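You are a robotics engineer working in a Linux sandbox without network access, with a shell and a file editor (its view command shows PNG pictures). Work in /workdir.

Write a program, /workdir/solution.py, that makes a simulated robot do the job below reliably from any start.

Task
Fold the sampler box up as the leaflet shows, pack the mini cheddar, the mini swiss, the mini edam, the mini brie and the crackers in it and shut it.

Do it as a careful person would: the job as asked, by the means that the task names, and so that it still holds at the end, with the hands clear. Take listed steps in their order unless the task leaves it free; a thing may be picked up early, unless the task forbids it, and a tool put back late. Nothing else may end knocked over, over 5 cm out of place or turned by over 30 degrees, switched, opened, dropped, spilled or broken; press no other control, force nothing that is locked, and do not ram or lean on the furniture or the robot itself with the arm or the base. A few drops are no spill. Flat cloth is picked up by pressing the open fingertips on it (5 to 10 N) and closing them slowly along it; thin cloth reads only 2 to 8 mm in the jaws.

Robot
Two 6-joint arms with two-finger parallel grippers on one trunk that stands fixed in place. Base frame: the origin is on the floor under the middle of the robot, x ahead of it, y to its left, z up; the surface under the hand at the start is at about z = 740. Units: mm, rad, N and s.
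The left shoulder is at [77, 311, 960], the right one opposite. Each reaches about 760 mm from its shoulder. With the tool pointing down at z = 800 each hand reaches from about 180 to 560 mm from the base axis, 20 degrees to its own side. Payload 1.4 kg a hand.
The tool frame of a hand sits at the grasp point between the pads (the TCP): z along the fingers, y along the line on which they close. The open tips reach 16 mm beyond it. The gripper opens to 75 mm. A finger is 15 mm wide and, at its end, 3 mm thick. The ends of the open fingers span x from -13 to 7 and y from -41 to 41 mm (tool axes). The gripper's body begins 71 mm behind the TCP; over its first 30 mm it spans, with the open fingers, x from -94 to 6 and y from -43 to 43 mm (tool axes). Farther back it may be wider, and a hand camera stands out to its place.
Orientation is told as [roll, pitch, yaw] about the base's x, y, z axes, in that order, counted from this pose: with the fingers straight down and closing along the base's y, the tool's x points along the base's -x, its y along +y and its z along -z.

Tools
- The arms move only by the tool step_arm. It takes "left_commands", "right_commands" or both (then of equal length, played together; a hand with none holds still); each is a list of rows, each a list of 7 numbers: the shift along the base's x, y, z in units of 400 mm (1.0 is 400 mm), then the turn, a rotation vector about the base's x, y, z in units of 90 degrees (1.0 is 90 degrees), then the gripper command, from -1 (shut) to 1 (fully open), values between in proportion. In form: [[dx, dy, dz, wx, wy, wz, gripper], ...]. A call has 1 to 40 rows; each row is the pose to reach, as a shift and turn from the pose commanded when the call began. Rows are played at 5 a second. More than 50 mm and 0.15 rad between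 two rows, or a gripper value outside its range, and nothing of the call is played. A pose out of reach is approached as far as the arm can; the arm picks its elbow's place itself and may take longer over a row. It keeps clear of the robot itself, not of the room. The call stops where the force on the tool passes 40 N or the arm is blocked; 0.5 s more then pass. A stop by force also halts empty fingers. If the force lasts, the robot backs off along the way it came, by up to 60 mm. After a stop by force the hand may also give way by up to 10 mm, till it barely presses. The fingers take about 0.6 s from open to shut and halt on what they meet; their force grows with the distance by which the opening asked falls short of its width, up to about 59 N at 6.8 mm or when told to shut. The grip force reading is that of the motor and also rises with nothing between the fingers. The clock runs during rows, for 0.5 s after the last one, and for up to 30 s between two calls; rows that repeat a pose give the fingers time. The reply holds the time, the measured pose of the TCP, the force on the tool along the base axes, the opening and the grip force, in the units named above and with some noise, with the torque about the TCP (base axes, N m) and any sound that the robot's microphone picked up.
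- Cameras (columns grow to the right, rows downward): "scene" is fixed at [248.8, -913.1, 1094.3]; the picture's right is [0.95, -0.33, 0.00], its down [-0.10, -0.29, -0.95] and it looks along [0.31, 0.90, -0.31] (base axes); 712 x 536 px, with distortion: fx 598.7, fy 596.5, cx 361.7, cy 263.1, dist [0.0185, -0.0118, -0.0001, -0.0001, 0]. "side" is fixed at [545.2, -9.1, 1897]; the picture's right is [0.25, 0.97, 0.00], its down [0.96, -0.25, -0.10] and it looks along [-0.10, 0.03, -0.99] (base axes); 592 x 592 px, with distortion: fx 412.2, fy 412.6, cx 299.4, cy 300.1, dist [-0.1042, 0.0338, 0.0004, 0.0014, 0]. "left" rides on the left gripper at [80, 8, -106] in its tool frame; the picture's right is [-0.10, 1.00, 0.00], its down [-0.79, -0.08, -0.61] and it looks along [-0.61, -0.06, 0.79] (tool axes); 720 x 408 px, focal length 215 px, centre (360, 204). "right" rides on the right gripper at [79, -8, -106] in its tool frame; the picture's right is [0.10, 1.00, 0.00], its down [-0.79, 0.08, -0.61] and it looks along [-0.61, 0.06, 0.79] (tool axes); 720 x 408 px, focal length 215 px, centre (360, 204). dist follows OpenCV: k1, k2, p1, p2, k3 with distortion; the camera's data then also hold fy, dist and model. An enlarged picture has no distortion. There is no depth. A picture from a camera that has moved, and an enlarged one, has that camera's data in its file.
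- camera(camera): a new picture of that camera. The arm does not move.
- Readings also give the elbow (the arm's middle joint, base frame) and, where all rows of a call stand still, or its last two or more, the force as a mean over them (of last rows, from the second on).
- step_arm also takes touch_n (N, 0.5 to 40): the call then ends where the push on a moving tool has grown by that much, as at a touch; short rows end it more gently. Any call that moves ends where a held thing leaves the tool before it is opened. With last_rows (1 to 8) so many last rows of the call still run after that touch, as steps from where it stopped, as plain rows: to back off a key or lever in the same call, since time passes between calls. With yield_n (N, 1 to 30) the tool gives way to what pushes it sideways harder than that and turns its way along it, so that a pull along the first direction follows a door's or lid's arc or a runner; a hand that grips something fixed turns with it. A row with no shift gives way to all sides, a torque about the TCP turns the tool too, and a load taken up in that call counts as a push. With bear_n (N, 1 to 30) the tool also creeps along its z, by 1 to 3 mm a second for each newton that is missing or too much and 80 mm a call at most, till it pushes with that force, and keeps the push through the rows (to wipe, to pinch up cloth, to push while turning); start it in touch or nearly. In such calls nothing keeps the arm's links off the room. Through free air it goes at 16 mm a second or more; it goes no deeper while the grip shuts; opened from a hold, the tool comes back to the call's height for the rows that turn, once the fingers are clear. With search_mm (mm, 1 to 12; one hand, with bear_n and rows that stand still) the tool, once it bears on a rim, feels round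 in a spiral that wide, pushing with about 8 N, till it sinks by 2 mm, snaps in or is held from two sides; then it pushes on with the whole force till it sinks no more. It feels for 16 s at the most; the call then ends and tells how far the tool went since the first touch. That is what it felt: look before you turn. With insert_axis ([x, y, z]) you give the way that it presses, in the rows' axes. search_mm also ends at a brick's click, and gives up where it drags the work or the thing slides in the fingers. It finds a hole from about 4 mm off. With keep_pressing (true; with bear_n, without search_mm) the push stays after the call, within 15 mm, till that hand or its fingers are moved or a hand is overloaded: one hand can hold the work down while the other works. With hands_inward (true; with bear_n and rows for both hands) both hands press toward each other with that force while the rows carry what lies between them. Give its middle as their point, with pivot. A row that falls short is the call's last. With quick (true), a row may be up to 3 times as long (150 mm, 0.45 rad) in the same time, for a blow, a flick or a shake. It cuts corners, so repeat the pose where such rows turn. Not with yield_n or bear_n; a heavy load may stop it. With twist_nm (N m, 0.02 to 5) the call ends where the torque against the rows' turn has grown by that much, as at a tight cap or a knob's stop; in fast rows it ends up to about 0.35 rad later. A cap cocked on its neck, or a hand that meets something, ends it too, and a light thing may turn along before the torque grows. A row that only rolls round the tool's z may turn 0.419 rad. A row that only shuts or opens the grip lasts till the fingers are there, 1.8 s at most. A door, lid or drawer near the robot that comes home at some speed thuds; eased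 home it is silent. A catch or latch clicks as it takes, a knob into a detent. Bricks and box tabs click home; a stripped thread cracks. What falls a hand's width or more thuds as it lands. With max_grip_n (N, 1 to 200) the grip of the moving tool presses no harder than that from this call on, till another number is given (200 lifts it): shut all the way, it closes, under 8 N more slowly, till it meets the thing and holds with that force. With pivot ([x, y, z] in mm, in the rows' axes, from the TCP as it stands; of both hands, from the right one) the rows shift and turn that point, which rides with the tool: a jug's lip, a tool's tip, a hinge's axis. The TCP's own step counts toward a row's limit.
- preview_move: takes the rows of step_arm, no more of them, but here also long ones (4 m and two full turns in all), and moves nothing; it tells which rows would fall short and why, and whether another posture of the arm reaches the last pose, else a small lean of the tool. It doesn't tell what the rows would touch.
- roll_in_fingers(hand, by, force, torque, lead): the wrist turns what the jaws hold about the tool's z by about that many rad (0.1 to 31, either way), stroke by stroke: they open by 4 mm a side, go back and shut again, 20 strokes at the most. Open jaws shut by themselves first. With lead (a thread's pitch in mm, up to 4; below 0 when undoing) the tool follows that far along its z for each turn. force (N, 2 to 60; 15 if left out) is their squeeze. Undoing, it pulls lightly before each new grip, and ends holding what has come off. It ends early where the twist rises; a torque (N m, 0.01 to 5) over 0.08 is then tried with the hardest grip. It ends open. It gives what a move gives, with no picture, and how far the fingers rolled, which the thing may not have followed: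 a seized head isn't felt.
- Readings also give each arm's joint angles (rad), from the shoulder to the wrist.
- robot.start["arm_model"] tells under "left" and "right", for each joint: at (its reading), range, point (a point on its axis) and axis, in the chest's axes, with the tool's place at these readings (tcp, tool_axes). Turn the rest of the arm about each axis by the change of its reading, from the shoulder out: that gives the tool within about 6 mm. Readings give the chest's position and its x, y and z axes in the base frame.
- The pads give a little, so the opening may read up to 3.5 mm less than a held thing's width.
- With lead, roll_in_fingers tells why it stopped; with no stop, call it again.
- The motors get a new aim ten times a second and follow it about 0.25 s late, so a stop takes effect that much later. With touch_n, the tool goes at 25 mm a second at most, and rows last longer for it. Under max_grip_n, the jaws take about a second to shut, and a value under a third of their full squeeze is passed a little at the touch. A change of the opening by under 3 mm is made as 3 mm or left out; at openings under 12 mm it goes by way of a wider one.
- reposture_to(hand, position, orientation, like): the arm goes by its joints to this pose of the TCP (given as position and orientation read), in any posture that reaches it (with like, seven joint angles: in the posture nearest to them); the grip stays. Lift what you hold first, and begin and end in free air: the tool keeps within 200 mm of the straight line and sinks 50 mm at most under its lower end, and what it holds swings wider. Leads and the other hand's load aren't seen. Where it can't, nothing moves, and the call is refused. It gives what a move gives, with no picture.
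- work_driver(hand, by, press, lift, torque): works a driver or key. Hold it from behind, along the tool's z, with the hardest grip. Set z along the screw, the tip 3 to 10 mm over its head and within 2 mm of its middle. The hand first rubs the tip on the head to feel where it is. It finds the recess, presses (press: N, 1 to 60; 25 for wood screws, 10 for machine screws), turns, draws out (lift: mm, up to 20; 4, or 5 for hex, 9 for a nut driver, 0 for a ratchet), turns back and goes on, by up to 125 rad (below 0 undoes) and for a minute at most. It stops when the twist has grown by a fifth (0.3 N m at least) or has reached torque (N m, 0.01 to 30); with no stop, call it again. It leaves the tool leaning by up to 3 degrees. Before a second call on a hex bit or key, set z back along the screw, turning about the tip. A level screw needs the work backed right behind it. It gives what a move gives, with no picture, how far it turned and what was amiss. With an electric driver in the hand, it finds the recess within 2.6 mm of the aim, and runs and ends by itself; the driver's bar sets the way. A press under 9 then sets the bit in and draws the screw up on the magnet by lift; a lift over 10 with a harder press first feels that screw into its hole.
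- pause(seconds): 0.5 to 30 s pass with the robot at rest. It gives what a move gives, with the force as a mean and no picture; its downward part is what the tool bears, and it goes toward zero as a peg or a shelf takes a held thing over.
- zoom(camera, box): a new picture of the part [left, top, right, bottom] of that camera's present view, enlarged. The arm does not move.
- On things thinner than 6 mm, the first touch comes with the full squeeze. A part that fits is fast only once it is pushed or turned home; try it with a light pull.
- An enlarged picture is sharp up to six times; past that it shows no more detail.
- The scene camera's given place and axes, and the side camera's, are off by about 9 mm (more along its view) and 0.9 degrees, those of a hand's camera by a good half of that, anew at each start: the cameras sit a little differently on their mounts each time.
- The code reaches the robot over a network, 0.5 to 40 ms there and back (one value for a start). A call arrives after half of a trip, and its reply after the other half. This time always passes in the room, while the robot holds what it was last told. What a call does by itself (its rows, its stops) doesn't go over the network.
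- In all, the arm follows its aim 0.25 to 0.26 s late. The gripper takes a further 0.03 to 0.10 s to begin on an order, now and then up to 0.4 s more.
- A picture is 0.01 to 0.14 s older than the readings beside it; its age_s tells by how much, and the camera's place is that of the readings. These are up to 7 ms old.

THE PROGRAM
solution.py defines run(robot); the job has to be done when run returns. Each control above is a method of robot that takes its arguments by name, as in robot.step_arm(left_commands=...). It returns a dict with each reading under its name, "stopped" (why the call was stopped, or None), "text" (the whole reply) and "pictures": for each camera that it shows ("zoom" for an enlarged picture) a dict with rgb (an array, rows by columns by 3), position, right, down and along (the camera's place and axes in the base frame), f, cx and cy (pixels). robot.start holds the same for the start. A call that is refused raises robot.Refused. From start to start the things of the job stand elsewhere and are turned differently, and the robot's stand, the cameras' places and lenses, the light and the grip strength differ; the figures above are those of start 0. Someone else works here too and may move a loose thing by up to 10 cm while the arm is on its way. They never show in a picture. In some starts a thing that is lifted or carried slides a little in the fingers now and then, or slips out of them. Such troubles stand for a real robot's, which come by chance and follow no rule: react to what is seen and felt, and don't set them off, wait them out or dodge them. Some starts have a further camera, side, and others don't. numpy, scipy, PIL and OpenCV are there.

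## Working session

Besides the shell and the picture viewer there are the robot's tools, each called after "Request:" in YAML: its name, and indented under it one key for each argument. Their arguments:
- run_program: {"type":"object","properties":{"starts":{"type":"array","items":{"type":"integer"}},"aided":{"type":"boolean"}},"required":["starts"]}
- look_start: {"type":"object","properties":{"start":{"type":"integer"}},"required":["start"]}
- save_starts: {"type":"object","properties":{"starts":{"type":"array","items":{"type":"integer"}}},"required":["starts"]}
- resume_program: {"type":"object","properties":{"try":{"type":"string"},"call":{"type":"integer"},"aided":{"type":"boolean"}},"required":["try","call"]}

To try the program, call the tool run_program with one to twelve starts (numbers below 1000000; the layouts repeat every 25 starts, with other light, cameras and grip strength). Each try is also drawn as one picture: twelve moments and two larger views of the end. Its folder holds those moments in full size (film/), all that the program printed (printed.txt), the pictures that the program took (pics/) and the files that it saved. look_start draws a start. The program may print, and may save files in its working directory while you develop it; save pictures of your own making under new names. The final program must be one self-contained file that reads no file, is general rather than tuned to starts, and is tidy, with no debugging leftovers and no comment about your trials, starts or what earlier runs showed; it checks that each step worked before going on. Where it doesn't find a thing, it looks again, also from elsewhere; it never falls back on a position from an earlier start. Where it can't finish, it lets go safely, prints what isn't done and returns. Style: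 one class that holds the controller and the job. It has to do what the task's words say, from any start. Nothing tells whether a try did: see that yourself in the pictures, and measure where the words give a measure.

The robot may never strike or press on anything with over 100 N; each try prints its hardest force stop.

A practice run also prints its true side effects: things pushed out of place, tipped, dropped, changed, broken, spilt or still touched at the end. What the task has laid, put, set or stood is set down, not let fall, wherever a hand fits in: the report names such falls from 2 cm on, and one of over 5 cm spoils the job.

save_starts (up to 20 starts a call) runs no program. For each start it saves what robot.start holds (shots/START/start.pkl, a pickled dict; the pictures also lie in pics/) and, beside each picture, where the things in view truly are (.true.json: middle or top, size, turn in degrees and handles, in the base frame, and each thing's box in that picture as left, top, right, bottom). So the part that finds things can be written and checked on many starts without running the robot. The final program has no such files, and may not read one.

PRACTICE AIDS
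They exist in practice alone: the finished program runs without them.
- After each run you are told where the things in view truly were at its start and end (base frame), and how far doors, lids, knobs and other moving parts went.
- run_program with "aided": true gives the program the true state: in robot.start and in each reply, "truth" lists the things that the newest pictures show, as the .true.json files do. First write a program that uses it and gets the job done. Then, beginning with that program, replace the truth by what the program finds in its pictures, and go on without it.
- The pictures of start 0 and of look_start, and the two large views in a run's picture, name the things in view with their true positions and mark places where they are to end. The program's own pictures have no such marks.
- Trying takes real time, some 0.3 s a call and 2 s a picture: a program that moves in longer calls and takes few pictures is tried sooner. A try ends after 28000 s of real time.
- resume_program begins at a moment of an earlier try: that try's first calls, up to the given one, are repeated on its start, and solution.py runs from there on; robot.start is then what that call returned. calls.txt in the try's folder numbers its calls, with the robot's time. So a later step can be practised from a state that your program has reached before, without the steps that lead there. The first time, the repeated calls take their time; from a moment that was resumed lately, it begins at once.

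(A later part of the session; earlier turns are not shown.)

```bash
cd /workdir; cat src/job.py
```

```text
from sight import *

ENOUGH = 0.85
EARS_SPLAYED = -28.0


class Job(Sight):
    # ---- carrying strokes out

    def arrive(self, stroke, item=None):
        """Bring the hand over the work, and see that the work is still where it was."""
        self.working = stroke.hand
        self.travel(stroke.hand, stroke.q[0], stroke.keys[0].gap, 2)
        self.confirm(item)

    def approach(self, stroke):
        """From over the work to the stroke's second key, just clear of it."""
        h, near = stroke.hand, stroke.keys[1]
        self.follow({h: [near]}, 1, 3)
        self.settle(h, near)
        if norm(self.miss(h, near)) > 14:
            raise Setback("the hand is held off its way")

    def begin(self, stroke, pin=None):
        self.arrive(pin or stroke)
        if pin:
            self.follow({pin.hand: pin.keys[1:]})
            self.working = stroke.hand
            self.travel(stroke.hand, stroke.q[0], stroke.keys[0].gap, 2)
        self.approach(stroke)
        return stroke.hand, stroke.keys

    def finish(self, stroke, pin=None, **angles):
        self.angles.update(angles)
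        self.stand_by(stroke.hand)
        if pin:
            self.withdraw(pin.hand, 65 * UP)
            self.stand_by(pin.hand)

    def lift(self, name, stroke):
        h, keys = self.begin(stroke)
        self.follow({h: keys[2:3]})
        for attempt in range(4):
            nip = keys[16:29] if attempt else keys[3:16]
            self.follow({h: nip[:1]}, 1)
            self.follow({h: nip[1:2]}, 4, max_grip_n=15)
            self.follow({h: nip[2:-2]})
            held = self.gap(h) > FLAT_FOLDS[name.strip("+-")][0] - 10
            self.follow({h: nip[-2:]}, 1)
            if attempt and held:
                break
        self.follow({h: keys[-1:]})
        self.finish(stroke, **{name: rest_angle(LIFT_TOP)})

    def fold(self, name, top, stroke, pin):
        h, keys = self.begin(stroke, pin)
        self.follow({h: keys[2:7]})
        self.follow({h: keys[7:-7]}, every=2, patience=2, max_grip_n=15)
        self.follow({h: keys[-7:-4]}, every=2, most=10, patience=2)
        self.settle(h, keys[-5], 2.5, 2, False, 10)
        self.follow({h: keys[-4:]}, every=2)
        self.finish(stroke, pin, **{**dict.fromkeys(subtree(name), EARS_SPLAYED), name: rest_angle(top)})

    def fold_ear(self, name, top, stroke, pin):
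        h, keys = self.begin(stroke, pin)
        self.follow({h: keys[2:-4]}, every=2, patience=1, most=4)
        self.follow({h: keys[-4:-3]}, 3, max_grip_n=7)
        self.follow({h: keys[-3:]})
        self.finish(stroke, pin, **{name: rest_angle(top)})

    def raise_front(self, stroke, pin):
        h, keys = self.begin(stroke, pin)
        self.follow({h: keys[2:6]})
        self.follow({h: keys[6:]}, every=3)
        self.finish(stroke, pin, front=33, top=3, inner=27)

    def crease_top(self, stroke):
        h, keys = self.begin(stroke)
        self.follow({h: keys[2:3]}, 1, 3)
        self.settle(h, keys[2])
        self.follow({h: keys[3:4]}, 4, max_grip_n=45)
        self.follow({h: keys[4:-2]}, 0, 3, most=5)
        self.follow({h: keys[-2:-1]}, 2)
        self.follow({h: keys[-1:]})
        self.finish(stroke, front=30, top=rest_angle(CREASED), inner=12)

    def roll(self, stroke, pin):
        h, keys = self.begin(stroke, pin)
        self.follow({h: keys[2:-5]}, every=2, most=5, patience=1, max_grip_n=55)
        self.trim[h] = np.zeros(6)
        self.follow({h: keys[-5:-4]}, 3)
        self.follow({h: keys[-5:-4]}, 3, max_grip_n=15)
        self.follow({h: keys[-4:-3]}, 2)
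        self.follow({h: keys[-3:-2]}, 1)
        self.follow({h: keys[-2:]})
        self.finish(stroke, pin, front=90, top=78, inner=102)

    def press_tabs(self, stroke):
        h, keys = self.begin(stroke)
        for k in keys[2:-2]:
            self.follow({h: [k]}, 2)
            if norm(self.miss(h, k)) > 8:
                raise Setback("the fingers are off the wall's top")
            if self.clicked:
                break
        self.follow({h: keys[-2:]})
        self.finish(stroke)

    def prop(self, stroke, pin):
        h, keys = self.begin(stroke, pin)
        self.follow({h: keys[2:3]}, 1, 4)
        self.follow({h: keys[3:4]}, 4, max_grip_n=6)
        self.follow({h: keys[4:-2]}, every=4)
        self.follow({h: keys[-2:-1]}, 2)
        self.follow({h: keys[-1:]})
        self.finish(stroke, pin, back=15, lid=-3)

    def swing(self, stroke, pin):
        h, keys = self.begin(stroke, pin)
        self.follow({h: keys[2:]}, every=4)
        self.finish(stroke, pin, back=32, lid=0)

    def brace(self, stroke):
        self.approach(stroke)
        self.follow({stroke.hand: stroke.keys[2:3]}, 1, 3)

    def shut(self, swing, front_brace, tuck, back_brace):
        rear, h = swing.hand, tuck.hand
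        self.arrive(front_brace)
        self.brace(front_brace)
        self.travel(rear, swing.q[0], swing.keys[0].gap, 2)
        self.approach(swing)
        self.follow({rear: swing.keys[2:]}, 0, 4)
        self.angles.update(back=90, lid=58)
        self.follow({h: front_brace.keys[1::-1]})
        self.travel(h, tuck.q[0], tuck.keys[0].gap, 2)
        self.brace(tuck)
        self.withdraw(rear, -45 * swing.keys[-1].R[:, 2])
        self.travel(rear, back_brace.q[0], 0.0, 2)
        self.brace(back_brace)
        braced = back_brace.keys[-1]
        for k in tuck.keys[3:9]:
            self.follow({h: [k], rear: [pushing(braced, norm(k.push[:2]) / norm(braced.push[:2]))]}, 1, 3, most=4)
        for k in tuck.keys[9:]:
            self.follow({h: [k]}, 1)
        self.follow({rear: back_brace.keys[1::-1]})
        self.angles.update(lid=90, flap=90)
        self.stand_by()

    def shift(self, goal, stroke):
        h, keys = self.begin(stroke)
        self.follow({h: keys[2:3]}, 1, 4)
        self.follow({h: keys[3:4]}, 4, max_grip_n=25)
        self.follow({h: keys[4:-2]}, 0, 3)
        self.settle(h, keys[-3], 1.5, 2)
        self.place = goal
        self.follow({h: keys[-2:-1]}, 2)
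        self.follow({h: keys[-1:]})
        self.finish(stroke)

    def fetch(self, name, stroke):
        self.arrive(stroke, name)
        self.approach(stroke)
        self.follow({stroke.hand: stroke.keys[2:]})
        self.items[name] = stroke.pick["goal"]
        self.finish(stroke)

    def carry(self, name, pick, put):
        h, down = pick.hand, pick.keys[2]
        self.arrive(pick, name)
        self.approach(pick)
        self.follow({h: [down]}, 1, 4)
        self.follow({h: [changed(down, opening=0)]}, 5, max_grip_n=5)
        for _ in range(3):
            if self.reply[h + "_finger_force"] < 3:
                self.call("pause", seconds=0.5)
        if self.gap(h) < 15:
            raise Setback(f"the {name} was missed")
        self.carrying = name
        try:
            self.follow({h: [changed(pick.keys[0], opening=0)]})
            self.set_down(name, put)
        except Setback:
            if self.carrying and self.gap(h) > 15:
                self.set_down(name, pick)
            raise
        finally:
            self.carrying = None
        self.finish(put)

    def set_down(self, name, stroke):
        h, (over, near, down) = stroke.hand, (changed(k, opening=0) for k in stroke.keys)
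        self.travel(h, stroke.q[0], 0.0, 2)
        self.follow({h: [near]}, 1, 3)
        self.settle(h, near)
        self.follow({h: [down]}, 1, 4)
        self.carrying, self.items[name], opening = None, stroke.pick["place"], self.gap(h) + 8
        self.follow({h: [changed(down, opening=opening)]}, 3)
        self.follow({h: [changed(k, opening=opening) for k in (near, over)]})

    def retreat(self):
        """Let go, back out along the fingers and stand by."""
        for h in (self.working, OTHER[self.working]) * 2:
            p, R = self.pose(h)
            with suppress(Setback):
                if p[2] < TABLE + 150:
                    gripping = self.reply[h + "_finger_force"] > 2 and self.gap(h) > 1
                    self.withdraw(h, -35 * R[:, 2], 35 * UP, gap=min(self.gap(h) + 20 * gripping, 75))
            with suppress(Setback):
                self.stand_by(h)

    # ---- deciding what to do

    def attempt(self, label, plan, action, *arguments, most=4):
        """Carry a plan out, unless it has none or has failed too often."""
        self.tries[label] = self.tries.get(label, 0) + 1
        if self.tries[label] > most:
            raise Stuck(label)
        if not plan.strokes:
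            raise Setback(f"no way to {label}")
        action(*arguments, *plan.strokes)

    def panel_step(self, name, top, home):
        if self.angles[name] > 14:
            return step("fold the " + name, home, lambda job: job.plan_fold(name, top), partial(self.fold, name, top))

        def plan(job):
            lift, then = job.plan_lift(name), job.supposing(angles={**job.angles, name: 22}).plan_fold(name, top)
            return changed(min(lift, then, key=lambda p: p.score), strokes=lift.strokes)

        return step("lift the " + name, home, plan, partial(self.lift, name))

    def folding_steps(self):
        """The steps that the leaflet allows next; none once the box is folded up."""
        a = self.angles

        def x_for(side):
            return 432 if self.outward(side)[0] < 0 else 400

        sides = [side for side in SIDES if a[side] < 77 and all(a[ear] < 30 for ear in subtree(side)[1:])]
        if sides:
            return [self.panel_step(side, 152, (x_for(side), 30)) for side in sides]
        ears = [ear for ear in EARS if a[ear] < 72]
        if ears:
            return [step("fold the " + ear, (x_for(PANELS[ear].parent), 20), lambda job, ear=ear: job.plan_ear(ear, 175),
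                         partial(self.fold_ear, ear, 175)) for ear in ears]
        if not self.latched():
            if sum(a[name] for name in ROLLED) < 14:
                return [step("lift the inner wall", (432, 110), lambda job: job.plan_lift("inner"), partial(self.lift, "inner"))]
            if a["front"] < 18 and a["top"] < 25:
                return [step("raise the front wall", (425, 110), lambda job: job.plan_front(job.raise_options), self.raise_front)]
            if a["top"] < 35:
                return [step("crease the wall's top", (425, 110), lambda job: job.plan_alone(job.crease_options), self.crease_top)]
            return [step("roll the front wall", (425, 110), lambda job: job.plan_front(job.roll_options), self.roll)]
        if not self.clicked and self.tries.get("press the tabs home", 0) < 3:
            return [step("press the tabs home", (425, 110), lambda job: job.plan_alone(job.press_options), self.press_tabs)]
        if a["back"] < 8:
            wings = [wing for wing in WINGS if a[wing] < 88]
            if wings:
                return [self.panel_step(wing, 172, (425, 110)) for wing in wings]
            if a["flap"] < 48:
                return [self.panel_step("flap", 106, (425, 110))]
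            return [step("raise the lid", (425, 110), lambda job: job.plan_prop(), self.prop)]
        if a["back"] < 24:
            return [step("fold the back wall", (425, 110), lambda job: job.plan_swing(), self.swing)]
        return []

    def home_place(self, home, dx=0.0, dy=0.0, dyaw=0.0):
        """The box square to the robot, with its lid to the side where it is now."""
        side = np.sign(self.outward("front")[1])
        return np.array([home[0] + dx, side * (home[1] + dy), self.place[2] + wrapped(np.pi * (side > 0) + rad(dyaw) - self.place[2])])

    def room_at(self, place, points):
        """Free room between points and the box at a place."""
        return np.min([block_room(panel_block(name, frame), points) for name, frame in panel_frames(place, self.angles).items()], 0)

    def fit_places(self, home):
        """Places near home where the box lies on the table and clear of the leaflet, the nearest first."""
        offsets = sorted(product((0, 14, -14, 28, -28, -42), (0, 40, -40), (0, 10, -10)), key=lambda d: norm(np.divide(d, (14, 35, 5))))
        for place in (self.home_place(home, *offset) for offset in offsets):
            corners = self.supposing(place=place).box_corners(12)
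            if place[0] > self.table[0][0] + 85 and all(block_room(block, corners).min() > 0 for block in self.furniture):
                yield place

    def is_near(self, place):
        return (np.abs(place - self.place) < (16, 40, rad(7))).all()

    def advance(self, steps):
        """Do one of the steps, or first make room for it or bring the box to where it can be done."""
        plan, chosen = max(((s.plan(self), s) for s in steps), key=lambda pair: pair[0].score)
        if plan.margin < ENOUGH or not self.is_near(self.home_place(chosen.home)):
            bare = self.supposing(items={})
            free, chosen = max(((s.plan(bare), s) for s in steps), key=lambda pair: pair[0].score)
            if self.standing_walls() and self.tries.get("make way to " + chosen.label, 0) < 3:
                best, goal = plan_of(), None
                for place in islice(self.fit_places(chosen.home), 20):
                    there = min(chosen.plan(bare.supposing(place=place)), bare.plan_shift(np.linspace(self.place, place, 4)),
                                key=lambda p: p.score)
                    if there.score > best.score:
                        best, goal = there, place
                    if there.margin >= ENOUGH and there.score > 1.5:
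                        break
                if best.score > free.score + 0.8 or goal is not None and not self.is_near(goal):
                    return self.bring_box(goal, "make way to " + chosen.label)
            plan = chosen.plan(self)
            if plan.margin < min(ENOUGH, free.margin - 0.15):
                tips = np.array([k.tip for stroke in free.strokes for k in stroke.keys])
                return self.set_aside(min(self.items, key=lambda name: norm(tips - frame_at(self.items[name])[1]).min()))
        self.attempt(chosen.label, plan, chosen.action)

    def bring_box(self, goal, label):
        places = np.linspace(self.place, goal, 4)
        for name in self.unpacked():
            centre = frame_at(self.items[name])[1][None] + UP * ITEM_HEIGHT / 2
            if min(self.room_at(place, centre)[0] for place in places[1:]) < 42:
                return self.set_aside(name)
        self.attempt(label, self.plan_shift(places), self.shift, goal)

    def unpacked(self):
        axes, origin = frame_at(self.place)
        return [name for name in ITEMS if name in self.items
                and not (self.latched() and (np.abs((frame_at(self.items[name])[1] - origin) @ axes) < 88).all())]

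    def room_for(self, name, points):
        """Free room round points of the table for an item; none near the table's edges."""
        points = points + UP * ITEM_HEIGHT / 2
        inside = (points[..., :2] > self.table[0] + 50).all(-1) & (points[..., :2] < self.table[1] - 50).all(-1)
        return inside * np.min([self.room_at(self.place, points), *(block_room(block, points) for block in self.obstacles(name))], 0)

    def spare_places(self, name):
        """Clear places within reach; crosswise to the arm is best, as an item can then be taken either way round."""
        places = {}
        for h in HANDS:
            foot = self.arms[h].points[0]
            rings = [(radius, rad(bearing) * np.sign(foot[1])) for radius in (300, 370, 440, 500, 560) for bearing in range(-38, 75, 7)]
            points = np.array([foot * LEVEL + TABLE * UP + radius * turn(UP * heading)[:, 0] for radius, heading in rings])
            for point, (_, heading), room in zip(points, rings, self.room_for(name, points)):
                cost = 0.002 * norm(point[:2] - self.items[name][:2]) + 0.08 * max(65 - room, 0)
                for yaw in (0, 60, 90, 120, 180, -60, -90, -120) if room > 45 else ():
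                    places[point[0], point[1], heading + rad(yaw)] = cost + 0.008 * abs(abs(yaw) - 90)
        return places

    def set_aside(self, name):
        """Put an item beyond the ends of the blank, or as nearly so as there is room."""
        side = np.sign(self.outward("front")[1])

        def short(place):
            return max(min(side * place[1] + 430, 400 - side * place[1]), 0)

        least = np.clip(short(self.items[name]) - 20, 0, 60)
        self.relocate(name, {place: cost + 0.05 * short(place) for place, cost in self.spare_places(name).items() if short(place) <= least})

    def relocate(self, name, places):
        plan = self.plan_move(name, places)
        if plan.margin > 0.6:
            return self.attempt("move the " + name, plan, self.carry, name, most=6)
        self.attempt("fetch the " + name, self.plan_fetch(name), self.fetch, name, most=5)

    def plan_fetch(self, name):
        """The best slide toward an arm, along a clear way, to where the item can be grasped."""
        start, strokes = frame_at(self.items[name])[1], []
        for h in HANDS:
            foot, goals = self.arms[h].points[0], {}
            for way, bearing in product((50, 90, 130, 180, 230), range(-75, 76, 15)):
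                path = start + np.linspace(0.3, 1, 6)[:, None] * way * (turn(UP * rad(bearing)) @ unit((foot - start) * LEVEL))
                if self.room_for(name, path).min() > 40:
                    goals[(*path[-1, :2], self.items[name][2])] = (0.012 * max(norm((foot - path[-1]) * LEVEL) - 500, 0)
                                                                   + 0.003 * way + 0.008 * abs(bearing))
            good = self.graspable(h, name, goals)
            strokes += self.fetch_options(h, name, {goal: cost + 2 * (goal not in good) for goal, cost in goals.items()})
        return best_alone(strokes)

    def slots(self, name):
        """Free places for an item in the box: the cheddar's is in the middle, and the wedges point to it."""
        axes, origin = frame_at(self.place)
        near = -np.sign(axes[0, 0])
        spots = {"cheddar": [(-11 * near, 0, 0)], "crackers": [(41 * near, y, 0) for y in (48, -48)]}.get(
            name, [(41 * sx, y, 90 - 90 * sx) for sx in (1, -1) for y in (48, -48)])
        places = [(*(origin + axes @ [x, y + 1.5, 0])[:2], self.place[2] + rad(yaw + extra)) for x, y, yaw in spots for extra in ITEMS[name].turns]
        return {place: 0.0 for place in places if all(norm(other[:2] - place[:2]) > 30 for n, other in self.items.items() if n != name)}

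    def pack(self, name):
        """Lay an item in the box, or first to where a hand can take it the way that a free slot needs."""
        goal = next(self.fit_places((400, 20)), self.place)
        if not self.is_near(goal) and self.tries.get("make way to pack", 0) < 3:
            return self.bring_box(goal, "make way to pack")
        plan = self.plan_move(name, self.slots(name), packed=True)
        if plan.margin > 0.6:
            return self.attempt("pack the " + name, plan, self.carry, name)
        places, good = self.spare_places(name), set()
        for h in HANDS:
            grips = {tuple(o.pick["grip"]): 0 for o in self.grasp_options(h, name, self.slots(name), packed=True) if o.margin > 0.8}
            good |= self.graspable(h, name, places, grips)
        self.relocate(name, {place: places[place] for place in good})

    def is_shut(self):
        return self.angles["back"] > 84 and self.angles["lid"] > 84

    def work(self):
        """Do the next thing that the job needs; False once there is none."""
        self.observe()
        if self.is_shut():
            return False
        steps = self.folding_steps()
        self.whim = 0.5 * max((self.tries.get(s.label, 0) for s in steps), default=0)
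        if steps:
            self.advance(steps)
        elif self.unpacked():
            self.pack(self.unpacked()[0])
        else:
            self.advance([step("shut the lid", (405, 20), lambda job: job.plan_shut(), self.shut)])
        return True

    def run(self):
        try:
            self.survey()
            self.loop()
        except (Setback, Stuck) as reason:
            print("Not done:", reason)

    def loop(self):
        for _ in range(90):
            try:
                if not self.work():
                    return
            except Setback as setback:
                print("Setback:", setback)
                self.retreat()
        raise Stuck("too many setbacks")
```

```bash
cd /workdir; cat src/vision.py; cat dev/lab.py
```

```text
from geometry import *

# ------------------------------------------------------------------ pictures


def camera_of(picture):
    return nearest_rotation(np.array([picture[k] for k in ("right", "down", "along")]).T), np.array(picture["position"])


def project(picture, pose, points):
    d = (points - pose[1]) @ pose[0]
    x, y = d[..., 0] / np.maximum(d[..., 2], 1.0), d[..., 1] / np.maximum(d[..., 2], 1.0)
    if "dist" in picture:
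        k1, k2, p1, p2, k3 = picture["dist"]
        r = np.minimum(x * x + y * y, 1.5)
        gain = 1 + r * (k1 + r * (k2 + r * k3))
        x, y = x * gain + 2 * p1 * x * y + p2 * (r + 2 * x * x), y * gain + p1 * (r + 2 * y * y) + 2 * p2 * x * y
    return np.stack([picture["cx"] + picture["f"] * x, picture["cy"] + picture.get("fy", picture["f"]) * y], -1)


def in_view(picture, pose, points, border=3, uv=None):
    uv = project(picture, pose, points) if uv is None else uv
    height, width = picture["rgb"].shape[:2]
    return (((points - pose[1]) @ pose[0][:, 2] > 30) & (uv > border).all(-1)
            & (uv[..., 0] < width - border) & (uv[..., 1] < height - border))


def sample(image, uv):
    uv = uv.astype(np.float32) - np.float32(0.5)
    return cv2.remap(image, uv[..., 0], uv[..., 1], cv2.INTER_LINEAR, borderMode=cv2.BORDER_REPLICATE)


def colour_masks(picture):
    """Pixels that have the colour of card, and pixels that have the colour of the table."""
    smooth = cv2.GaussianBlur(picture["rgb"].astype(np.float32), (0, 0), 1.0)
    red, green, blue = np.moveaxis(smooth, 2, 0)
    total = red + green + blue + 10
    card = ((red - green) / total > 0.03) & ((green - blue) / total > 0.015) & (total > 110) & (blue / total > 0.17)
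    return card.astype(np.float32), ((green - red) / total > 0.05).astype(np.float32) * (green > blue)


def flat_outline(step=5.0):
    points, directions = [], []
    for panel in PANELS.values():
        for a, b in zip(panel.outline, np.roll(panel.outline, -1, 0)):
            along, count = unit(b - a), int(np.linalg.norm(b - a) // step)
            for i in range(count):
                p = a + (b - a) * (i + 0.5) / count
                outside = (float(p[0] + 6 * along[1]), float(p[1] - 6 * along[0]))
                if all(cv2.pointPolygonTest(q.outline, outside, False) < 0 for q in PANELS.values()):
                    points.append([*p, CARD])
                    directions.append([*along, 0])
    return np.array(points), np.array(directions)


FLAT_POINTS, FLAT_DIRECTIONS = flat_outline()


def locate_blank(views, near=None, cell=5.0):
    """Coarse place (x, y, yaw) of the flat blank from (picture, pose) pairs, with the share that matches."""
    xs, ys = np.arange(-150, 1100, cell), np.arange(-800, 800, cell)
    ground = np.stack(np.broadcast_arrays(xs[:, None], ys[None], TABLE + CARD), -1)
    votes = np.zeros(ground.shape[:2], np.float32)
    for picture, pose in views:
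        card, table = colour_masks(picture)
        votes += sample(card - table, project(picture, pose, ground)) * in_view(picture, pose, ground)
    votes = np.clip(votes, -1, 1)
    half, best = int(430 / cell), (-np.inf, None)
    padded = cv2.copyMakeBorder(votes, half, half, half, half, cv2.BORDER_CONSTANT, value=0)
    for yaw in rad(np.arange(0, 360, 2.0)) if near is None else near[2] + rad(np.arange(-12, 13, 2.0)):
        shape = np.zeros((2 * half + 1,) * 2, np.uint8)
        for panel in PANELS.values():
            corners = (panel.outline @ turn(UP * yaw)[:2, :2].T / cell + half)[:, ::-1]
            cv2.fillPoly(shape, [np.round(corners * 16).astype(np.int32)], 1, shift=4)
        kernel = 2.0 * shape - cv2.dilate(shape, np.ones((13, 13), np.uint8))
        score = cv2.matchTemplate(padded, kernel.astype(np.float32), cv2.TM_CCORR) / np.abs(kernel).sum()
        i, j = np.unravel_index(score.argmax(), score.shape)
        best = max(best, (score[i, j], (xs[i], ys[j], yaw)), key=lambda b: b[0])
    return np.array(best[1]), best[0]


def fit_camera_to_blank(picture, pose, place):
    """Camera pose from the flat blank's outline, with its information matrix; None if too little of it shows."""
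    frame, origin = frame_at(place)
    points, directions = origin + FLAT_POINTS @ frame.T, FLAT_DIRECTIONS @ frame.T
    red = picture["rgb"][..., 0].astype(np.float32)
    card, table = colour_masks(picture)
    card = cv2.GaussianBlur(card, (0, 0), 1.0)
    R, t = pose
    for span in (25, 16, 10, 6, 3, 2, 2):
        uv = project(picture, (R, t), points)
        normal = unit(project(picture, (R, t), points + directions / 2) - uv)[:, ::-1] * [-1, 1]
        step = 0.5 if span > 4 else 0.25
        offsets, k = np.arange(-span - 2, span + 2.01, step), int(0.75 / step)
        lines = uv[:, None] + normal[:, None] * offsets[:, None]
        profile = sample(card * 120 if span > 4 else red, lines)
        drop = np.pad(profile[:, :-2 * k] - profile[:, 2 * k:], ((0, 0), (k, k)))
        score = drop * sample(table, lines + 6 * normal[:, None]) * (sample(card, lines - 3 * normal[:, None]) > 0.5)
        found, strength = peaks(score * np.exp(-0.5 * (offsets / span) ** 2), drop, offsets)
        good = (strength > 8) & in_view(picture, (R, t), points)
        if good.sum() < 40:
            return None
        targets, sigma = (uv + normal * found[:, None])[good], max(0.3, span / 5)

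        def misfit(x):
            seen = project(picture, (turn(x[3:]) @ R, t + x[:3]), points[good])
            return np.sum((seen - targets) * normal[good], 1)

        for _ in range(4):
            r, J = linearise(misfit, [0.1] * 3 + [1e-4] * 3)
            weight = 1 / (sigma ** 2 + r ** 2)
            information = J.T @ (J * weight[:, None])
            x = -np.linalg.solve(information + np.diag([1 / 25] * 3 + [1e3] * 3), J.T @ (weight * r))
            R, t = turn(x[3:]) @ R, t + x[:3]
    return SimpleNamespace(R=R, t=t, information=information, count=good.sum()) if np.median(abs(r)) < 0.5 else None


def peaks(score, value, offsets):
    """For each row, the offset with the best score, refined on value, and that score."""
    rows, j = np.arange(len(score)), np.clip(score.argmax(1), 1, len(offsets) - 2)
    before, here, after = value[rows, j - 1], value[rows, j], value[rows, j + 1]
    shift = 0.5 * (before - after) / np.minimum(before - 2 * here + after, -1e-6)
    return offsets[j] + (offsets[1] - offsets[0]) * np.clip(shift, -1, 1), score[rows, j]


def linearise(function, steps):
    value = function(np.zeros(len(steps)))
    return value, np.array([(function(e * h) - value) / h for e, h in zip(np.eye(len(steps)), steps)]).T


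def study(picture, pose, distance):
    """A view: which pixels show the table, card or something dark, and where the card has edges."""
    red, green, blue = np.moveaxis(cv2.GaussianBlur(picture["rgb"].astype(np.float32), (0, 0), 0.8), 2, 0)
    total = red + green + blue + 10
    warm, sallow = (red - green) / total, (green - blue) / total
    table = ramp(warm, -0.035, -0.065) * ramp(sallow, 0.01, 0.03)
    card = ramp(warm, 0.012, 0.03) * ramp(warm, 0.17, 0.13) * ramp(sallow, 0.02, 0.04) * ramp(sallow, 0.19, 0.15)
    view = SimpleNamespace(picture=picture, pose=pose, total=total, warm=warm, sallow=sallow, table=table, card=card,
                           pale=ramp(np.hypot(warm, sallow), 0.06, 0.04) * ramp(total, 170, 230), edges={})
    slopes = np.array([[cv2.Sobel(layer, cv2.CV_32F, 1 - axis, axis) / 8 for axis in (0, 1)] for layer in (np.log(total), 4 * warm)])
    scale = float(np.clip(picture["f"] / distance, 0.4, 2.0))
    gx, gy = slopes.transpose(1, 0, 2, 3) / np.sqrt((slopes ** 2).sum((0, 1)) + (0.035 / max(scale, 1)) ** 2)
    near_card = cv2.dilate(card, np.ones((7, 7), np.uint8))
    tensor = np.dstack([(gx * gx).sum(0), (gx * gy).sum(0), (gy * gy).sum(0)]).astype(np.float32) * near_card[..., None]
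    known = np.minimum(card + table, 1)
    for blur in (3.0, 0.8):
        view.edges[blur] = cv2.GaussianBlur(np.dstack([tensor * max(1, blur / 1.5), known]), (0, 0), blur * scale)
    return view


def probe(view, image, points):
    """The image's values where points of shape (m, n, 3) show, and nought outside the picture."""
    uv = project(view.picture, view.pose, points)
    values = sample(image, uv)
    return (values.T * in_view(view.picture, view.pose, points, uv=uv).T).T


def locate_furniture(views, place, cell=4.0):
    """The table's lowest and highest corner, and the place (x, y, yaw) of the middle of the leaflet's foot."""
    xs, ys = np.arange(60, 1100, cell), np.arange(-900, 900, cell)
    ground = np.stack(np.broadcast_arrays(xs[:, None], ys[None], TABLE), -1)
    green, pale = (np.max([probe(view, getattr(view, n), ground) for view in views], 0) for n in ("table", "pale"))
    half, best = int(260 / cell), (-np.inf, None)
    votes = cv2.copyMakeBorder(np.where(green > 0.5, 1, -pale).astype(np.float32), half, half, half, half, cv2.BORDER_CONSTANT, value=0)
    offsets = np.stack(np.meshgrid(*[np.arange(-half, half + 1) * cell] * 2, indexing="ij"), -1)
    for yaw in rad(np.arange(-45, 46, 1.5)):
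        behind, along = np.moveaxis(offsets @ turn(UP * yaw)[:2, :2], -1, 0)
        inside = (behind > 0) & (abs(along) < LEAFLET.width / 2)
        kernel = np.where(inside, -1.0 * (behind < 40), (abs(behind) < 30) & (abs(along) < LEAFLET.width / 2 + 40))
        score = cv2.matchTemplate(votes, kernel.astype(np.float32), cv2.TM_CCORR) / np.abs(kernel).sum() - (xs < place[0])[:, None]
        i, j = np.unravel_index(score.argmax(), score.shape)
        best = max(best, (score[i, j], np.array([xs[i], ys[j], yaw])), key=lambda b: b[0])
    steep = [view for view in views if view.pose[1][2] - TABLE > 2 * (place[0] - 150 - view.pose[1][0])] or views
    top = np.max([probe(view, view.table * (view.total > 0.6 * np.median(view.total[view.table > 0.5])), ground) for view in steep], 0)
    rows, columns = (np.flatnonzero(counts > 0.25 * counts.max()) for counts in (top.sum(1), green.sum(0)))
    return np.array([[xs[rows[0]] - cell / 2, ys[columns[0]]], [xs[rows[-1]], ys[columns[-1]]]]), best[1] if best[0] > 0.5 else None


# ------------------------------------------------------------------ following the box
# A state is (x, y, yaw, crease angles) in mm and degrees. The wall's top is too narrow to be seen by itself,
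# so the inner wall's entry stands for the sum of the two.


def panel_marks(name, step=7.0):
    """Points on a panel's rims, the rims' directions, points that fill the panel, and the area that each of those stands for."""
    outline, rims = PANELS[name].outline, []
    for a, b in zip(outline, np.roll(outline, -1, 0)):
        along, count = unit(b - a), int(norm(b - a) / step + 0.5)
        for i in range(count):
            p = a + (b - a) * (i + 0.5) / count
            beyond = (float(p[0] + 0.6 * along[1]), float(p[1] - 0.6 * along[0]))
            creased = any(cv2.pointPolygonTest(other.outline, beyond, False) > 0 for other in PANELS.values())
            rims += [[*p, z * CARD / 2, *along, 0] for z in ((-1,) if creased else (-1, 1))]
    spacing, low, size = 4.5 + 0.04 * np.ptp(outline, axis=0).min(), outline.min(0), np.ptp(outline, axis=0)
    spots = low + size * (np.arange(size.prod() // spacing ** 2)[:, None] * [0.7549, 0.5698] % 1)
    faces = [[x, y, 0] for x, y in spots if cv2.pointPolygonTest(outline, (x, y), False) > 0]
    return SimpleNamespace(rims=np.array(rims, np.float32), faces=np.array(faces, np.float32), area=spacing ** 2)


MARKS = {name: panel_marks(name) for name in PANELS}
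BOUNDS = np.array([[panel.outline.min(0) + 1, panel.outline.max(0) - 1] for panel in PANELS.values()])
ENTRIES = ["x", "y", "yaw", *(name for name in CREASES if name != "top")]
RANGES = {**dict.fromkeys(EARS, (-60, 126, 3)), **dict.fromkeys((*SIDES, *WINGS, "flap"), (0, 126, 3)),
          "front": (0, 100, 5), "inner": (0, 181, 7.5), "back": (0, 96, 4.5), "lid": (-4, 96, 4)}


def state_of(place, angles):
    return np.r_[place[:2], np.degrees(place[2]), [angles[name] + angles["top"] * (name == "inner") for name in ENTRIES[3:]]]


def meaning(state):
    """The place and the crease angles of a state, or of several."""
    angles = dict(zip(ENTRIES[3:], state.T[3:]))
    top = np.interp(angles["inner"], [0, 22, 60, 130, 180], [0, 3, 50, 58, 80])
    return state[..., :3] * [1, 1, rad(1)], {**angles, "top": top, "inner": angles["inner"] - top}


def frames_of(states):
    place, angles = meaning(states)
    frames = panel_frames(place, {name: a[:, None] for name, a in angles.items()})
    return {name: (R.astype(np.float32), t[:, None].astype(np.float32)) for name, (R, t) in frames.items()}


def outline_of(name, frame):
    return frame[1] + np.pad(PANELS[name].outline, ((0, 0), (0, 1))) @ np.swapaxes(frame[0], -1, -2)


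def silhouette(view, frames):
    """The pixels that the panels cover."""
    mask = np.zeros(view.card.shape, np.uint8)
    for name, frame in frames.items():
        cv2.fillPoly(mask, [np.clip(project(view.picture, view.pose, outline_of(name, frame)), -9000, 9000).astype(np.int32)], 1)
    return mask


def cover_score(views, images, frames, names, stride=1):
    """For each state, the sum of the views' images over what the named panels cover."""
    score = 0
    for name in names:
        (R, t), marks = frames[name], MARKS[name]
        points = marks.faces[::stride] @ R.transpose(0, 2, 1) + t
        for view, image in zip(views, images):
            facing = np.abs(dot(unit(points.mean(1) - view.pose[1]), R[..., 2]))[:, 0]
            score = score + probe(view, image, points).sum(1) * (facing + 0.05) * marks.area * stride / 60
    return score


def rim_score(views, blur, frames, names, stride=1):
    """For each state, how well edges in the pictures follow those rims of the named panels that no panel hides."""
    points, directions = (np.concatenate([MARKS[name].rims[::stride, i:i + 3] @ frames[name][0].transpose(0, 2, 1) + (i == 0) * frames[name][1]
                                          for name in names], 1) for i in (0, 3))
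    axes, origins = (np.stack(part, 1) for part in zip(*frames.values()))
    local, score = (points[:, None] - origins) @ axes, 0
    for view in views:
        eye = (view.pose[1].astype(np.float32) - origins) @ axes
        share = local[..., 2] / (local[..., 2] - eye[..., 2] + 1e-6)
        hidden = (share > 6e-4) & (share < 1)
        for i in (0, 1):
            spot = local[..., i] + share * (eye[..., i] - local[..., i])
            hidden &= (spot > BOUNDS[:, 0, i, None]) & (spot < BOUNDS[:, 1, i, None])
        score = score + stride * (rim_match(view, view.edges[blur], points, directions) * ~hidden.any(1)).sum(1)
    return score


def rim_match(view, edges, points, directions):
    """How well an edge in the picture follows each piece of a rim."""
    uv = project(view.picture, view.pose, points)
    along = project(view.picture, view.pose, points + directions) - uv
    length = norm(along) + 1e-6
    (tx, ty), (xx, xy, yy, known) = np.moveaxis(along, -1, 0) / length, np.moveaxis(sample(edges, uv), -1, 0)
    across = ty * ty * xx - 2 * tx * ty * xy + tx * tx * yy
    weight = np.minimum(length * norm(points - view.pose[1]) / view.picture["f"], 1) * in_view(view.picture, view.pose, points, uv=uv)
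    return weight * (1.3 * across - 0.3 * (xx + yy) - 0.1 * known)


def scan(state, choices, rate, pull=0.0):
    """The best state among all combinations of the choices ({entry: values}); pull is the cost of a change."""
    states = np.tile(state, (1 + np.prod([len(values) for values in choices.values()]), 1))
    states[1:, [ENTRIES.index(name) for name in choices]] = list(product(*choices.values()))
    frames = frames_of(states)
    sunk = sum(np.maximum(TABLE - 2 - outline_of(name, frame)[..., 2].min(-1), 0) for name, frame in frames.items() if name not in EARS)
    bent = np.minimum(np.abs(states[:, 3:]), 2).sum(1)
    return states[(rate(frames) - pull * np.sqrt(np.abs(states - state)).sum(1) - 5 * sunk - 2 * bent).argmax()]


def around(state, count, **steps):
    choices = {name: state[ENTRIES.index(name)] + step * np.arange(-count, count + 1) for name, step in steps.items()}
    return {name: np.unique(values.clip(*RANGES[name][:2])) if name in RANGES else values for name, values in choices.items()}


def find_place(views, state, steps):
    """The state with the box's place searched for, in the steps from far to near."""
    images = [view.card - view.table for view in views]
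    for step in steps:
        rate = partial(cover_score, views, images, stride=8) if step > 5 else partial(rim_score, views, 3.0 if step > 1 else 0.8, stride=5)
        state = scan(state, around(state, 2, x=step, y=step, yaw=step / 4), partial(rate, names=PANELS), 0.1)
    return state


def find_angles(views, state, names):
    """The state with the named creases, the first of which carries the others, searched for over their whole range."""
    moving, stride = subtree(names[0]), 2 * len(names) - 1
    others = {name: frame for name, frame in panel_frames(*meaning(state)).items() if name not in moving}
    images = [view.card * (1.3 - silhouette(view, others)) - 0.3 - 0.7 * view.table for view in views]

    def rate(frames):
        return cover_score(views, images, frames, moving, stride) + rim_score(views, 3.0, frames, moving, stride)

    return scan(state, {name: np.arange(*RANGES[name]) for name in names}, rate, 1.0)


def correct_aim(view, state, reach=rad(0.6)):
    """Shift the picture of a camera whose aim is a little off so that it fits the box."""
    def shifted(shift):
        return changed(view, picture={**view.picture, "cx": view.picture["cx"] + shift[0], "cy": view.picture["cy"] + shift[1]})

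    frames = frames_of(state[None])
    for blur, step in ((3.0, reach / 2), (0.8, reach / 6)):
        shifts = view.picture["f"] * step * np.array(list(product(range(-2, 3), repeat=2)))
        view.picture = max(map(shifted, shifts), key=lambda other: rim_score([other], blur, frames, PANELS, 3)[0]).picture


def track_box(views, state):
    """The box's state, from a guess; the views with loose aim are corrected on the way."""
    for steps in ((30, 15, 8, 4, 2), (4, 2)):
        state = find_place(views, state, steps)
        for names in (*zip(SIDES), ("front", "inner"), ("back", "lid"), *zip((*EARS, *WINGS, "flap"))):
            state = find_angles(views, state, names)
    for blur, step in ((3.0, 2.0), (0.8, 0.8)):
        for view in views:
            if view.loose:
                correct_aim(view, state, rad(0.3 * step))
        state = find_place(views, state, [0.6 * step])
        for levers in ({"front": 1, "inner": 0.5}, {"back": 1.5, "lid": 1.2}, *({name: 0.8} for name in (*SIDES, *EARS, *WINGS, "flap"))):
            rate = partial(rim_score, views, blur, names=subtree(next(iter(levers))), stride=2 * len(levers) - 1)
            state = scan(state, around(state, 5, **{name: step / lever for name, lever in levers.items()}), rate, 0.2)
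    return state
import os,sys
os.environ.setdefault('OMP_NUM_THREADS','1'); os.environ.setdefault('OPENBLAS_NUM_THREADS','1')
sys.path.insert(0,os.environ.get('SRC','/workdir/src'))
from job import *
import pickle,time,glob,traceback
cv2.setNumThreads(1)
np.set_printoptions(precision=1,suppress=True,linewidth=220)
TRUE={'front wall':'front','wall top':'top','inner wall':'inner','back wall':'back','lid':'lid','lid flap':'flap',
 'right side':'side+','left side':'side-','right front ear':'front ear+','left front ear':'front ear-','right back ear':'back ear+','left back ear':'back ear-','right lid wing':'wing+','left lid wing':'wing-'}
SH={n:n.replace('front ear','fe').replace('back ear','be').replace('side','s').replace('wing','w') for n in CREASES}
def fa(a): return ' '.join(f'{SH[n]}={v:.0f}' for n,v in a.items() if abs(v)>2.5)
def fp(p): return f'({p[0]:.0f},{p[1]:.0f},{np.degrees(p[2])%360:.0f})'
def fs(o): return f"{o.hand[0]}{o.margin:.1f} "+','.join(f"{k[:3]}={np.round(v).astype(int)}".replace(' ','_') for k,v in o.pick.items())
class Lab(Job):
    aided=True; stop_after=None; rich=True
    def __init__(s,robot,state=None):
        s.clicked=False; s.seen=None; s.told={}; s.truth={}; s.calls=0; s.shots=[]; s.notes=[]; s.cpu=0
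        if state:
            s.__dict__.update(pickle.load(open(state,'rb'))); s.robot=robot
            if 'left_position' in robot.start: s.reply=robot.start
            if s.seen is None and s.place is not None: s.seen=dict(s.angles)
        else: super().__init__(robot)
    def log(s,*a):
        with open('log.txt','a') as f: print(*a,file=f)
    def call(s,name,**a):
        try: r=super().call(name,**a)
        finally: s.calls+=1
        for t in r.get('truth') or []: s.truth[t['name'].replace('sampler box ','')]=t
        if s.seen is not None and r.get('truth'): s.seen.update({TRUE[n]:t['now'] for t in r['truth'] for n in [t['name'].replace('sampler box ','')] if n in TRUE and 'now' in t})
        for l in r['text'].split('\n'):
            if 'heard' in l: s.notes.append(f'[{s.calls} {l[:40]}]')
        if r.get('stopped'): s.notes.append(f"[{s.calls} STOP {r['stopped'][11:95]}]")
        if name=='preview_move' and 'short' in r['text']: s.notes.append(f"[{s.calls} {r['text'][:170]}]")
        if name=='step_arm':
            with open('moves.pkl','ab') as f: pickle.dump(dict(n=s.calls,t=r['time_s'],place=s.place,**{h:dict(cmd=s.command[h].copy(),q=s.read_joints(h),F=np.array(r[h+'_contact_force']),gap=s.gap(h),push=s.pushes[h].copy(),trim=s.trim[h].copy()) for h in HANDS}),f)
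        return r
    def look(s,name,points=None,margin=12):
        pic,pose=super().look(name,points,margin)
        s.shots.append(dict(n=s.calls,cam=name,zoom=points is not None,pose=pose,meta={k:v for k,v in pic.items() if k!='rgb'})); return pic,pose
    def save(s):
        pickle.dump({k:v for k,v in s.__dict__.items() if k not in('robot','stop_after','rich','aided','around','watch','names','cams','chunk','span')},open(f'state{s.calls}.pkl','wb'))
    def mine(s,t):
        R,d,a=s.bias; return np.r_[R@np.array(t['centre'][:2])+d,rad(t['yaw'])+a]
    def true_state(s):
        T=s.truth; box=s.mine(T['sampler box']) if 'sampler box' in T else None
        return box,{TRUE[n]:t['now'] for n,t in T.items() if n in TRUE and 'now' in t},{n.split()[-1]:s.mine(t) for n,t in T.items() if n.split()[-1] in ITEMS and 'goal' not in n}
    def record(s,kind,**more):
        with open('obs.pkl','ab') as f: pickle.dump(dict(kind=kind,shots=s.shots,place=s.place,angles=dict(s.angles),items=dict(s.items),truth=s.true_state() if s.truth else None,raw=s.truth,
            balls=[arm_balls(s.arms[h],s.joints(h)) for h in HANDS],hands=[hand_balls(*s.pose(h),s.gap(h)) for h in HANDS],table=s.table,furniture=s.furniture,**more),f)
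    def survey(s):
        super().survey(); s.log('survey t=%.0f'%s.reply['time_s'],fp(s.place),'errors',s.errors,'table',s.table.ravel())
        if s.truth:
            T=s.truth['sampler box']; a=wrapped(s.place[2]-rad(T['yaw'])); R=turn(UP*a)[:2,:2]; s.bias=(R,s.place[:2]-R@np.array(T['centre'][:2]),a)
            s.log('  bias',s.place[:2]-T['centre'][:2],np.round(np.degrees(a),2))
    def stand_by(s,*hands):
        if s.place is not None and s.seen is not None and s.aided and s.pose(s.working)[0][2]<TABLE+230: s.call('camera',camera=s.fixed[-1])
        super().stand_by(*hands)
    def observe(s):
        s.stand_by(); s.shots=[]; s.truth={}
        if not s.aided: return super().observe()
        if s.seen is None: s.seen=dict.fromkeys(CREASES,0.)
        for name in s.cameras if s.rich else s.fixed: s.look(name,s.box_corners())
        s.look(s.fixed[-1]); s.record('observe',seen=dict(s.seen))
        box,_,items=s.true_state(); moved=box-s.place; moved[2]=np.degrees(wrapped(moved[2]))
        far={n:norm(p[:2]-s.items[n][:2]) for n,p in items.items() if n in s.items}
        news={n:v for n,v in s.seen.items() if abs(v-s.told.get(n,0))>2.5}; s.told.update(news)
        s.place=box; s.angles.update(s.seen); s.items.update(items)
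        tilts={n.split()[-1]:t['tilt'] for n,t in s.truth.items() if t.get('tilt',0)>2.5 and n not in TRUE}
        s.log('   ->',fp(box),*(['off',moved] if np.abs(moved).max()>2.5 else []),*[f'{SH[n]}={v:.0f}' for n,v in news.items()],*[f'{n} off {d:.0f}' for n,d in far.items() if d>4],tilts or '',*s.notes); s.notes=[]
    def confirm(s,item=None):
        s.shots=[]; s.truth={}
        if not s.aided: return super().confirm(item)
        if item:
            c=frame_at(s.items[item])[1]; pts=c+70*np.vstack([np.eye(3),-np.eye(3)])*[1,1,.3]
            for name in (s.fixed[-1],s.working): s.look(name,pts)
        else:
            for name in s.fixed if s.rich else s.fixed[-1:]: s.look(name,s.box_corners())
        s.record('confirm',item=item,seen=dict(s.seen)); box,_,items=s.true_state()
        now,old=(items.get(item),s.items[item]) if item else (box,s.place)
        if now is not None and norm(now[:2]-old[:2])>4: raise Setback(f'{item or "box"} moved by {norm(now[:2]-old[:2]):.0f}')
    def approach(s,stroke):
        try: super().approach(stroke)
        finally:
            m=norm(s.miss(stroke.hand,stroke.keys[1]))
            if m>3: s.notes.append(f'[settle {m:.0f}]')
    def way_to(s,h,goal,gap):
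        w=super().way_to(h,goal,gap)
        if s.tightest<-6: s.notes.append(f'[{s.calls} tight {h[0]} {s.tightest:.0f}]')
        return w
    def attempt(s,label,plan,action,*a,**k):
        s.log(f'@{s.mark} t={s.reply["time_s"]:.0f} {label} {plan.score:.1f}',' | '.join(fs(o) for o in plan.strokes))
        super().attempt(label,plan,action,*a,**k)
    def retreat(s):
        s.log('   SETBACK',s.calls,repr(sys.exc_info()[1])[:110],[f.name for f in traceback.extract_tb(sys.exc_info()[2])][-5:],*s.notes); s.notes=[]
        if s.calls-s.mark>8: s.look(s.fixed[-1],s.box_corners()); s.look(s.fixed[0],s.box_corners())
        super().retreat()
    def work(s):
        s.mark=s.calls; s.save()
        if s.stop_after and s.stop_after(s): return False
        return super().work()
    def go(s):
        try:
            if s.place is None: s.survey()
            s.loop()
        except Exception as e: s.log('END',traceback.format_exc()[-700:] if not isinstance(e,(Stuck,Setback)) else repr(e))
        s.log('end t=%.0f calls=%d cpu=%.0f'%(s.reply['time_s'],s.calls,time.process_time()))
def resume(robot,cls=Lab):
    st=robot.start; S=os.getcwd().split('_')[-1]
    if 'arm_model' in st and st.get('time_s',1)<.01: return cls(robot)
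    for f in sorted(glob.glob(f'/workdir/runs/*_{S}/state*.pkl'),key=os.path.getmtime)[::-1]:
        d=pickle.load(open(f,'rb')); r=d['reply']
        if 'mounts' in d and 'fixed' in d and isinstance(d['fixed'],list) and -.1<st['time_s']-r['time_s']<1.5 and ('left_position' not in st or np.abs(np.r_[r['left_position'],r['right_position']]-np.r_[st['left_position'],st['right_position']]).max()<1.5):
            return cls(robot,f)
    raise SystemExit('no state')
def offline(path,cls=Lab):
    class R: pass
    r=R(); r.start={}; return cls(r,path)
def records(path):
    out=[]
    with open(path,'rb') as f:
        while True:
            try: out.append(pickle.load(f))
            except EOFError: return out
class Watch(Lab):
    """Pictures and truth after each follow() of the named methods."""
    watch=(); chunk=2; cams=('scene',); around=None; names=None
    def peek(s,tag,k=None,h=None):
        s.truth={}
        c=s.around(s) if s.around else s.spot('base',0,0); pts=c+s.span*np.vstack([np.eye(3),-np.eye(3)])*[1,1,.5]
        for name in s.cams: pic,_=s.look(name,pts); cv2.imwrite(f'w{s.calls:04d}_{name}.png',pic['rgb'][...,::-1])
        s.look('side',pts)
        box,a,_=s.true_state(); A=frame_at(s.place)[0]; m=s.miss(h,k)@A if k else ''
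        d='' if box is None else np.r_[((box-s.place)*LEVEL)@A[:,:2],np.degrees(wrapped(box[2]-s.place[2]))]
        s.log('    ',s.calls,tag,fa({n:v for n,v in a.items() if s.names is None or n in s.names}),'box',d,'miss',m,'F',np.array(s.reply[h+'_contact_force'])@A,'gap %.1f/%.0f'%(s.gap(h),s.reply[h+'_finger_force']),*s.notes); s.notes=[]
    span=130
    def follow(s,strokes,hold=0,*a,**o):
        names=[f.name for f in traceback.extract_stack()]
        if names[-2] not in s.watch: return super().follow(strokes,hold,*a,**o)
        n=max(map(len,strokes.values()))
        for i in range(0,n,s.chunk):
            part={h:k[i:i+s.chunk] or k[-1:] for h,k in strokes.items()}; h=next(iter(part))
            try: super().follow(part,hold*(i+s.chunk>=n),*a,**o)
            finally: s.peek('want '+fa({n:float(np.squeeze(v)) for n,v in part[h][-1].angles.items()})+' |',part[h][-1],h)
```

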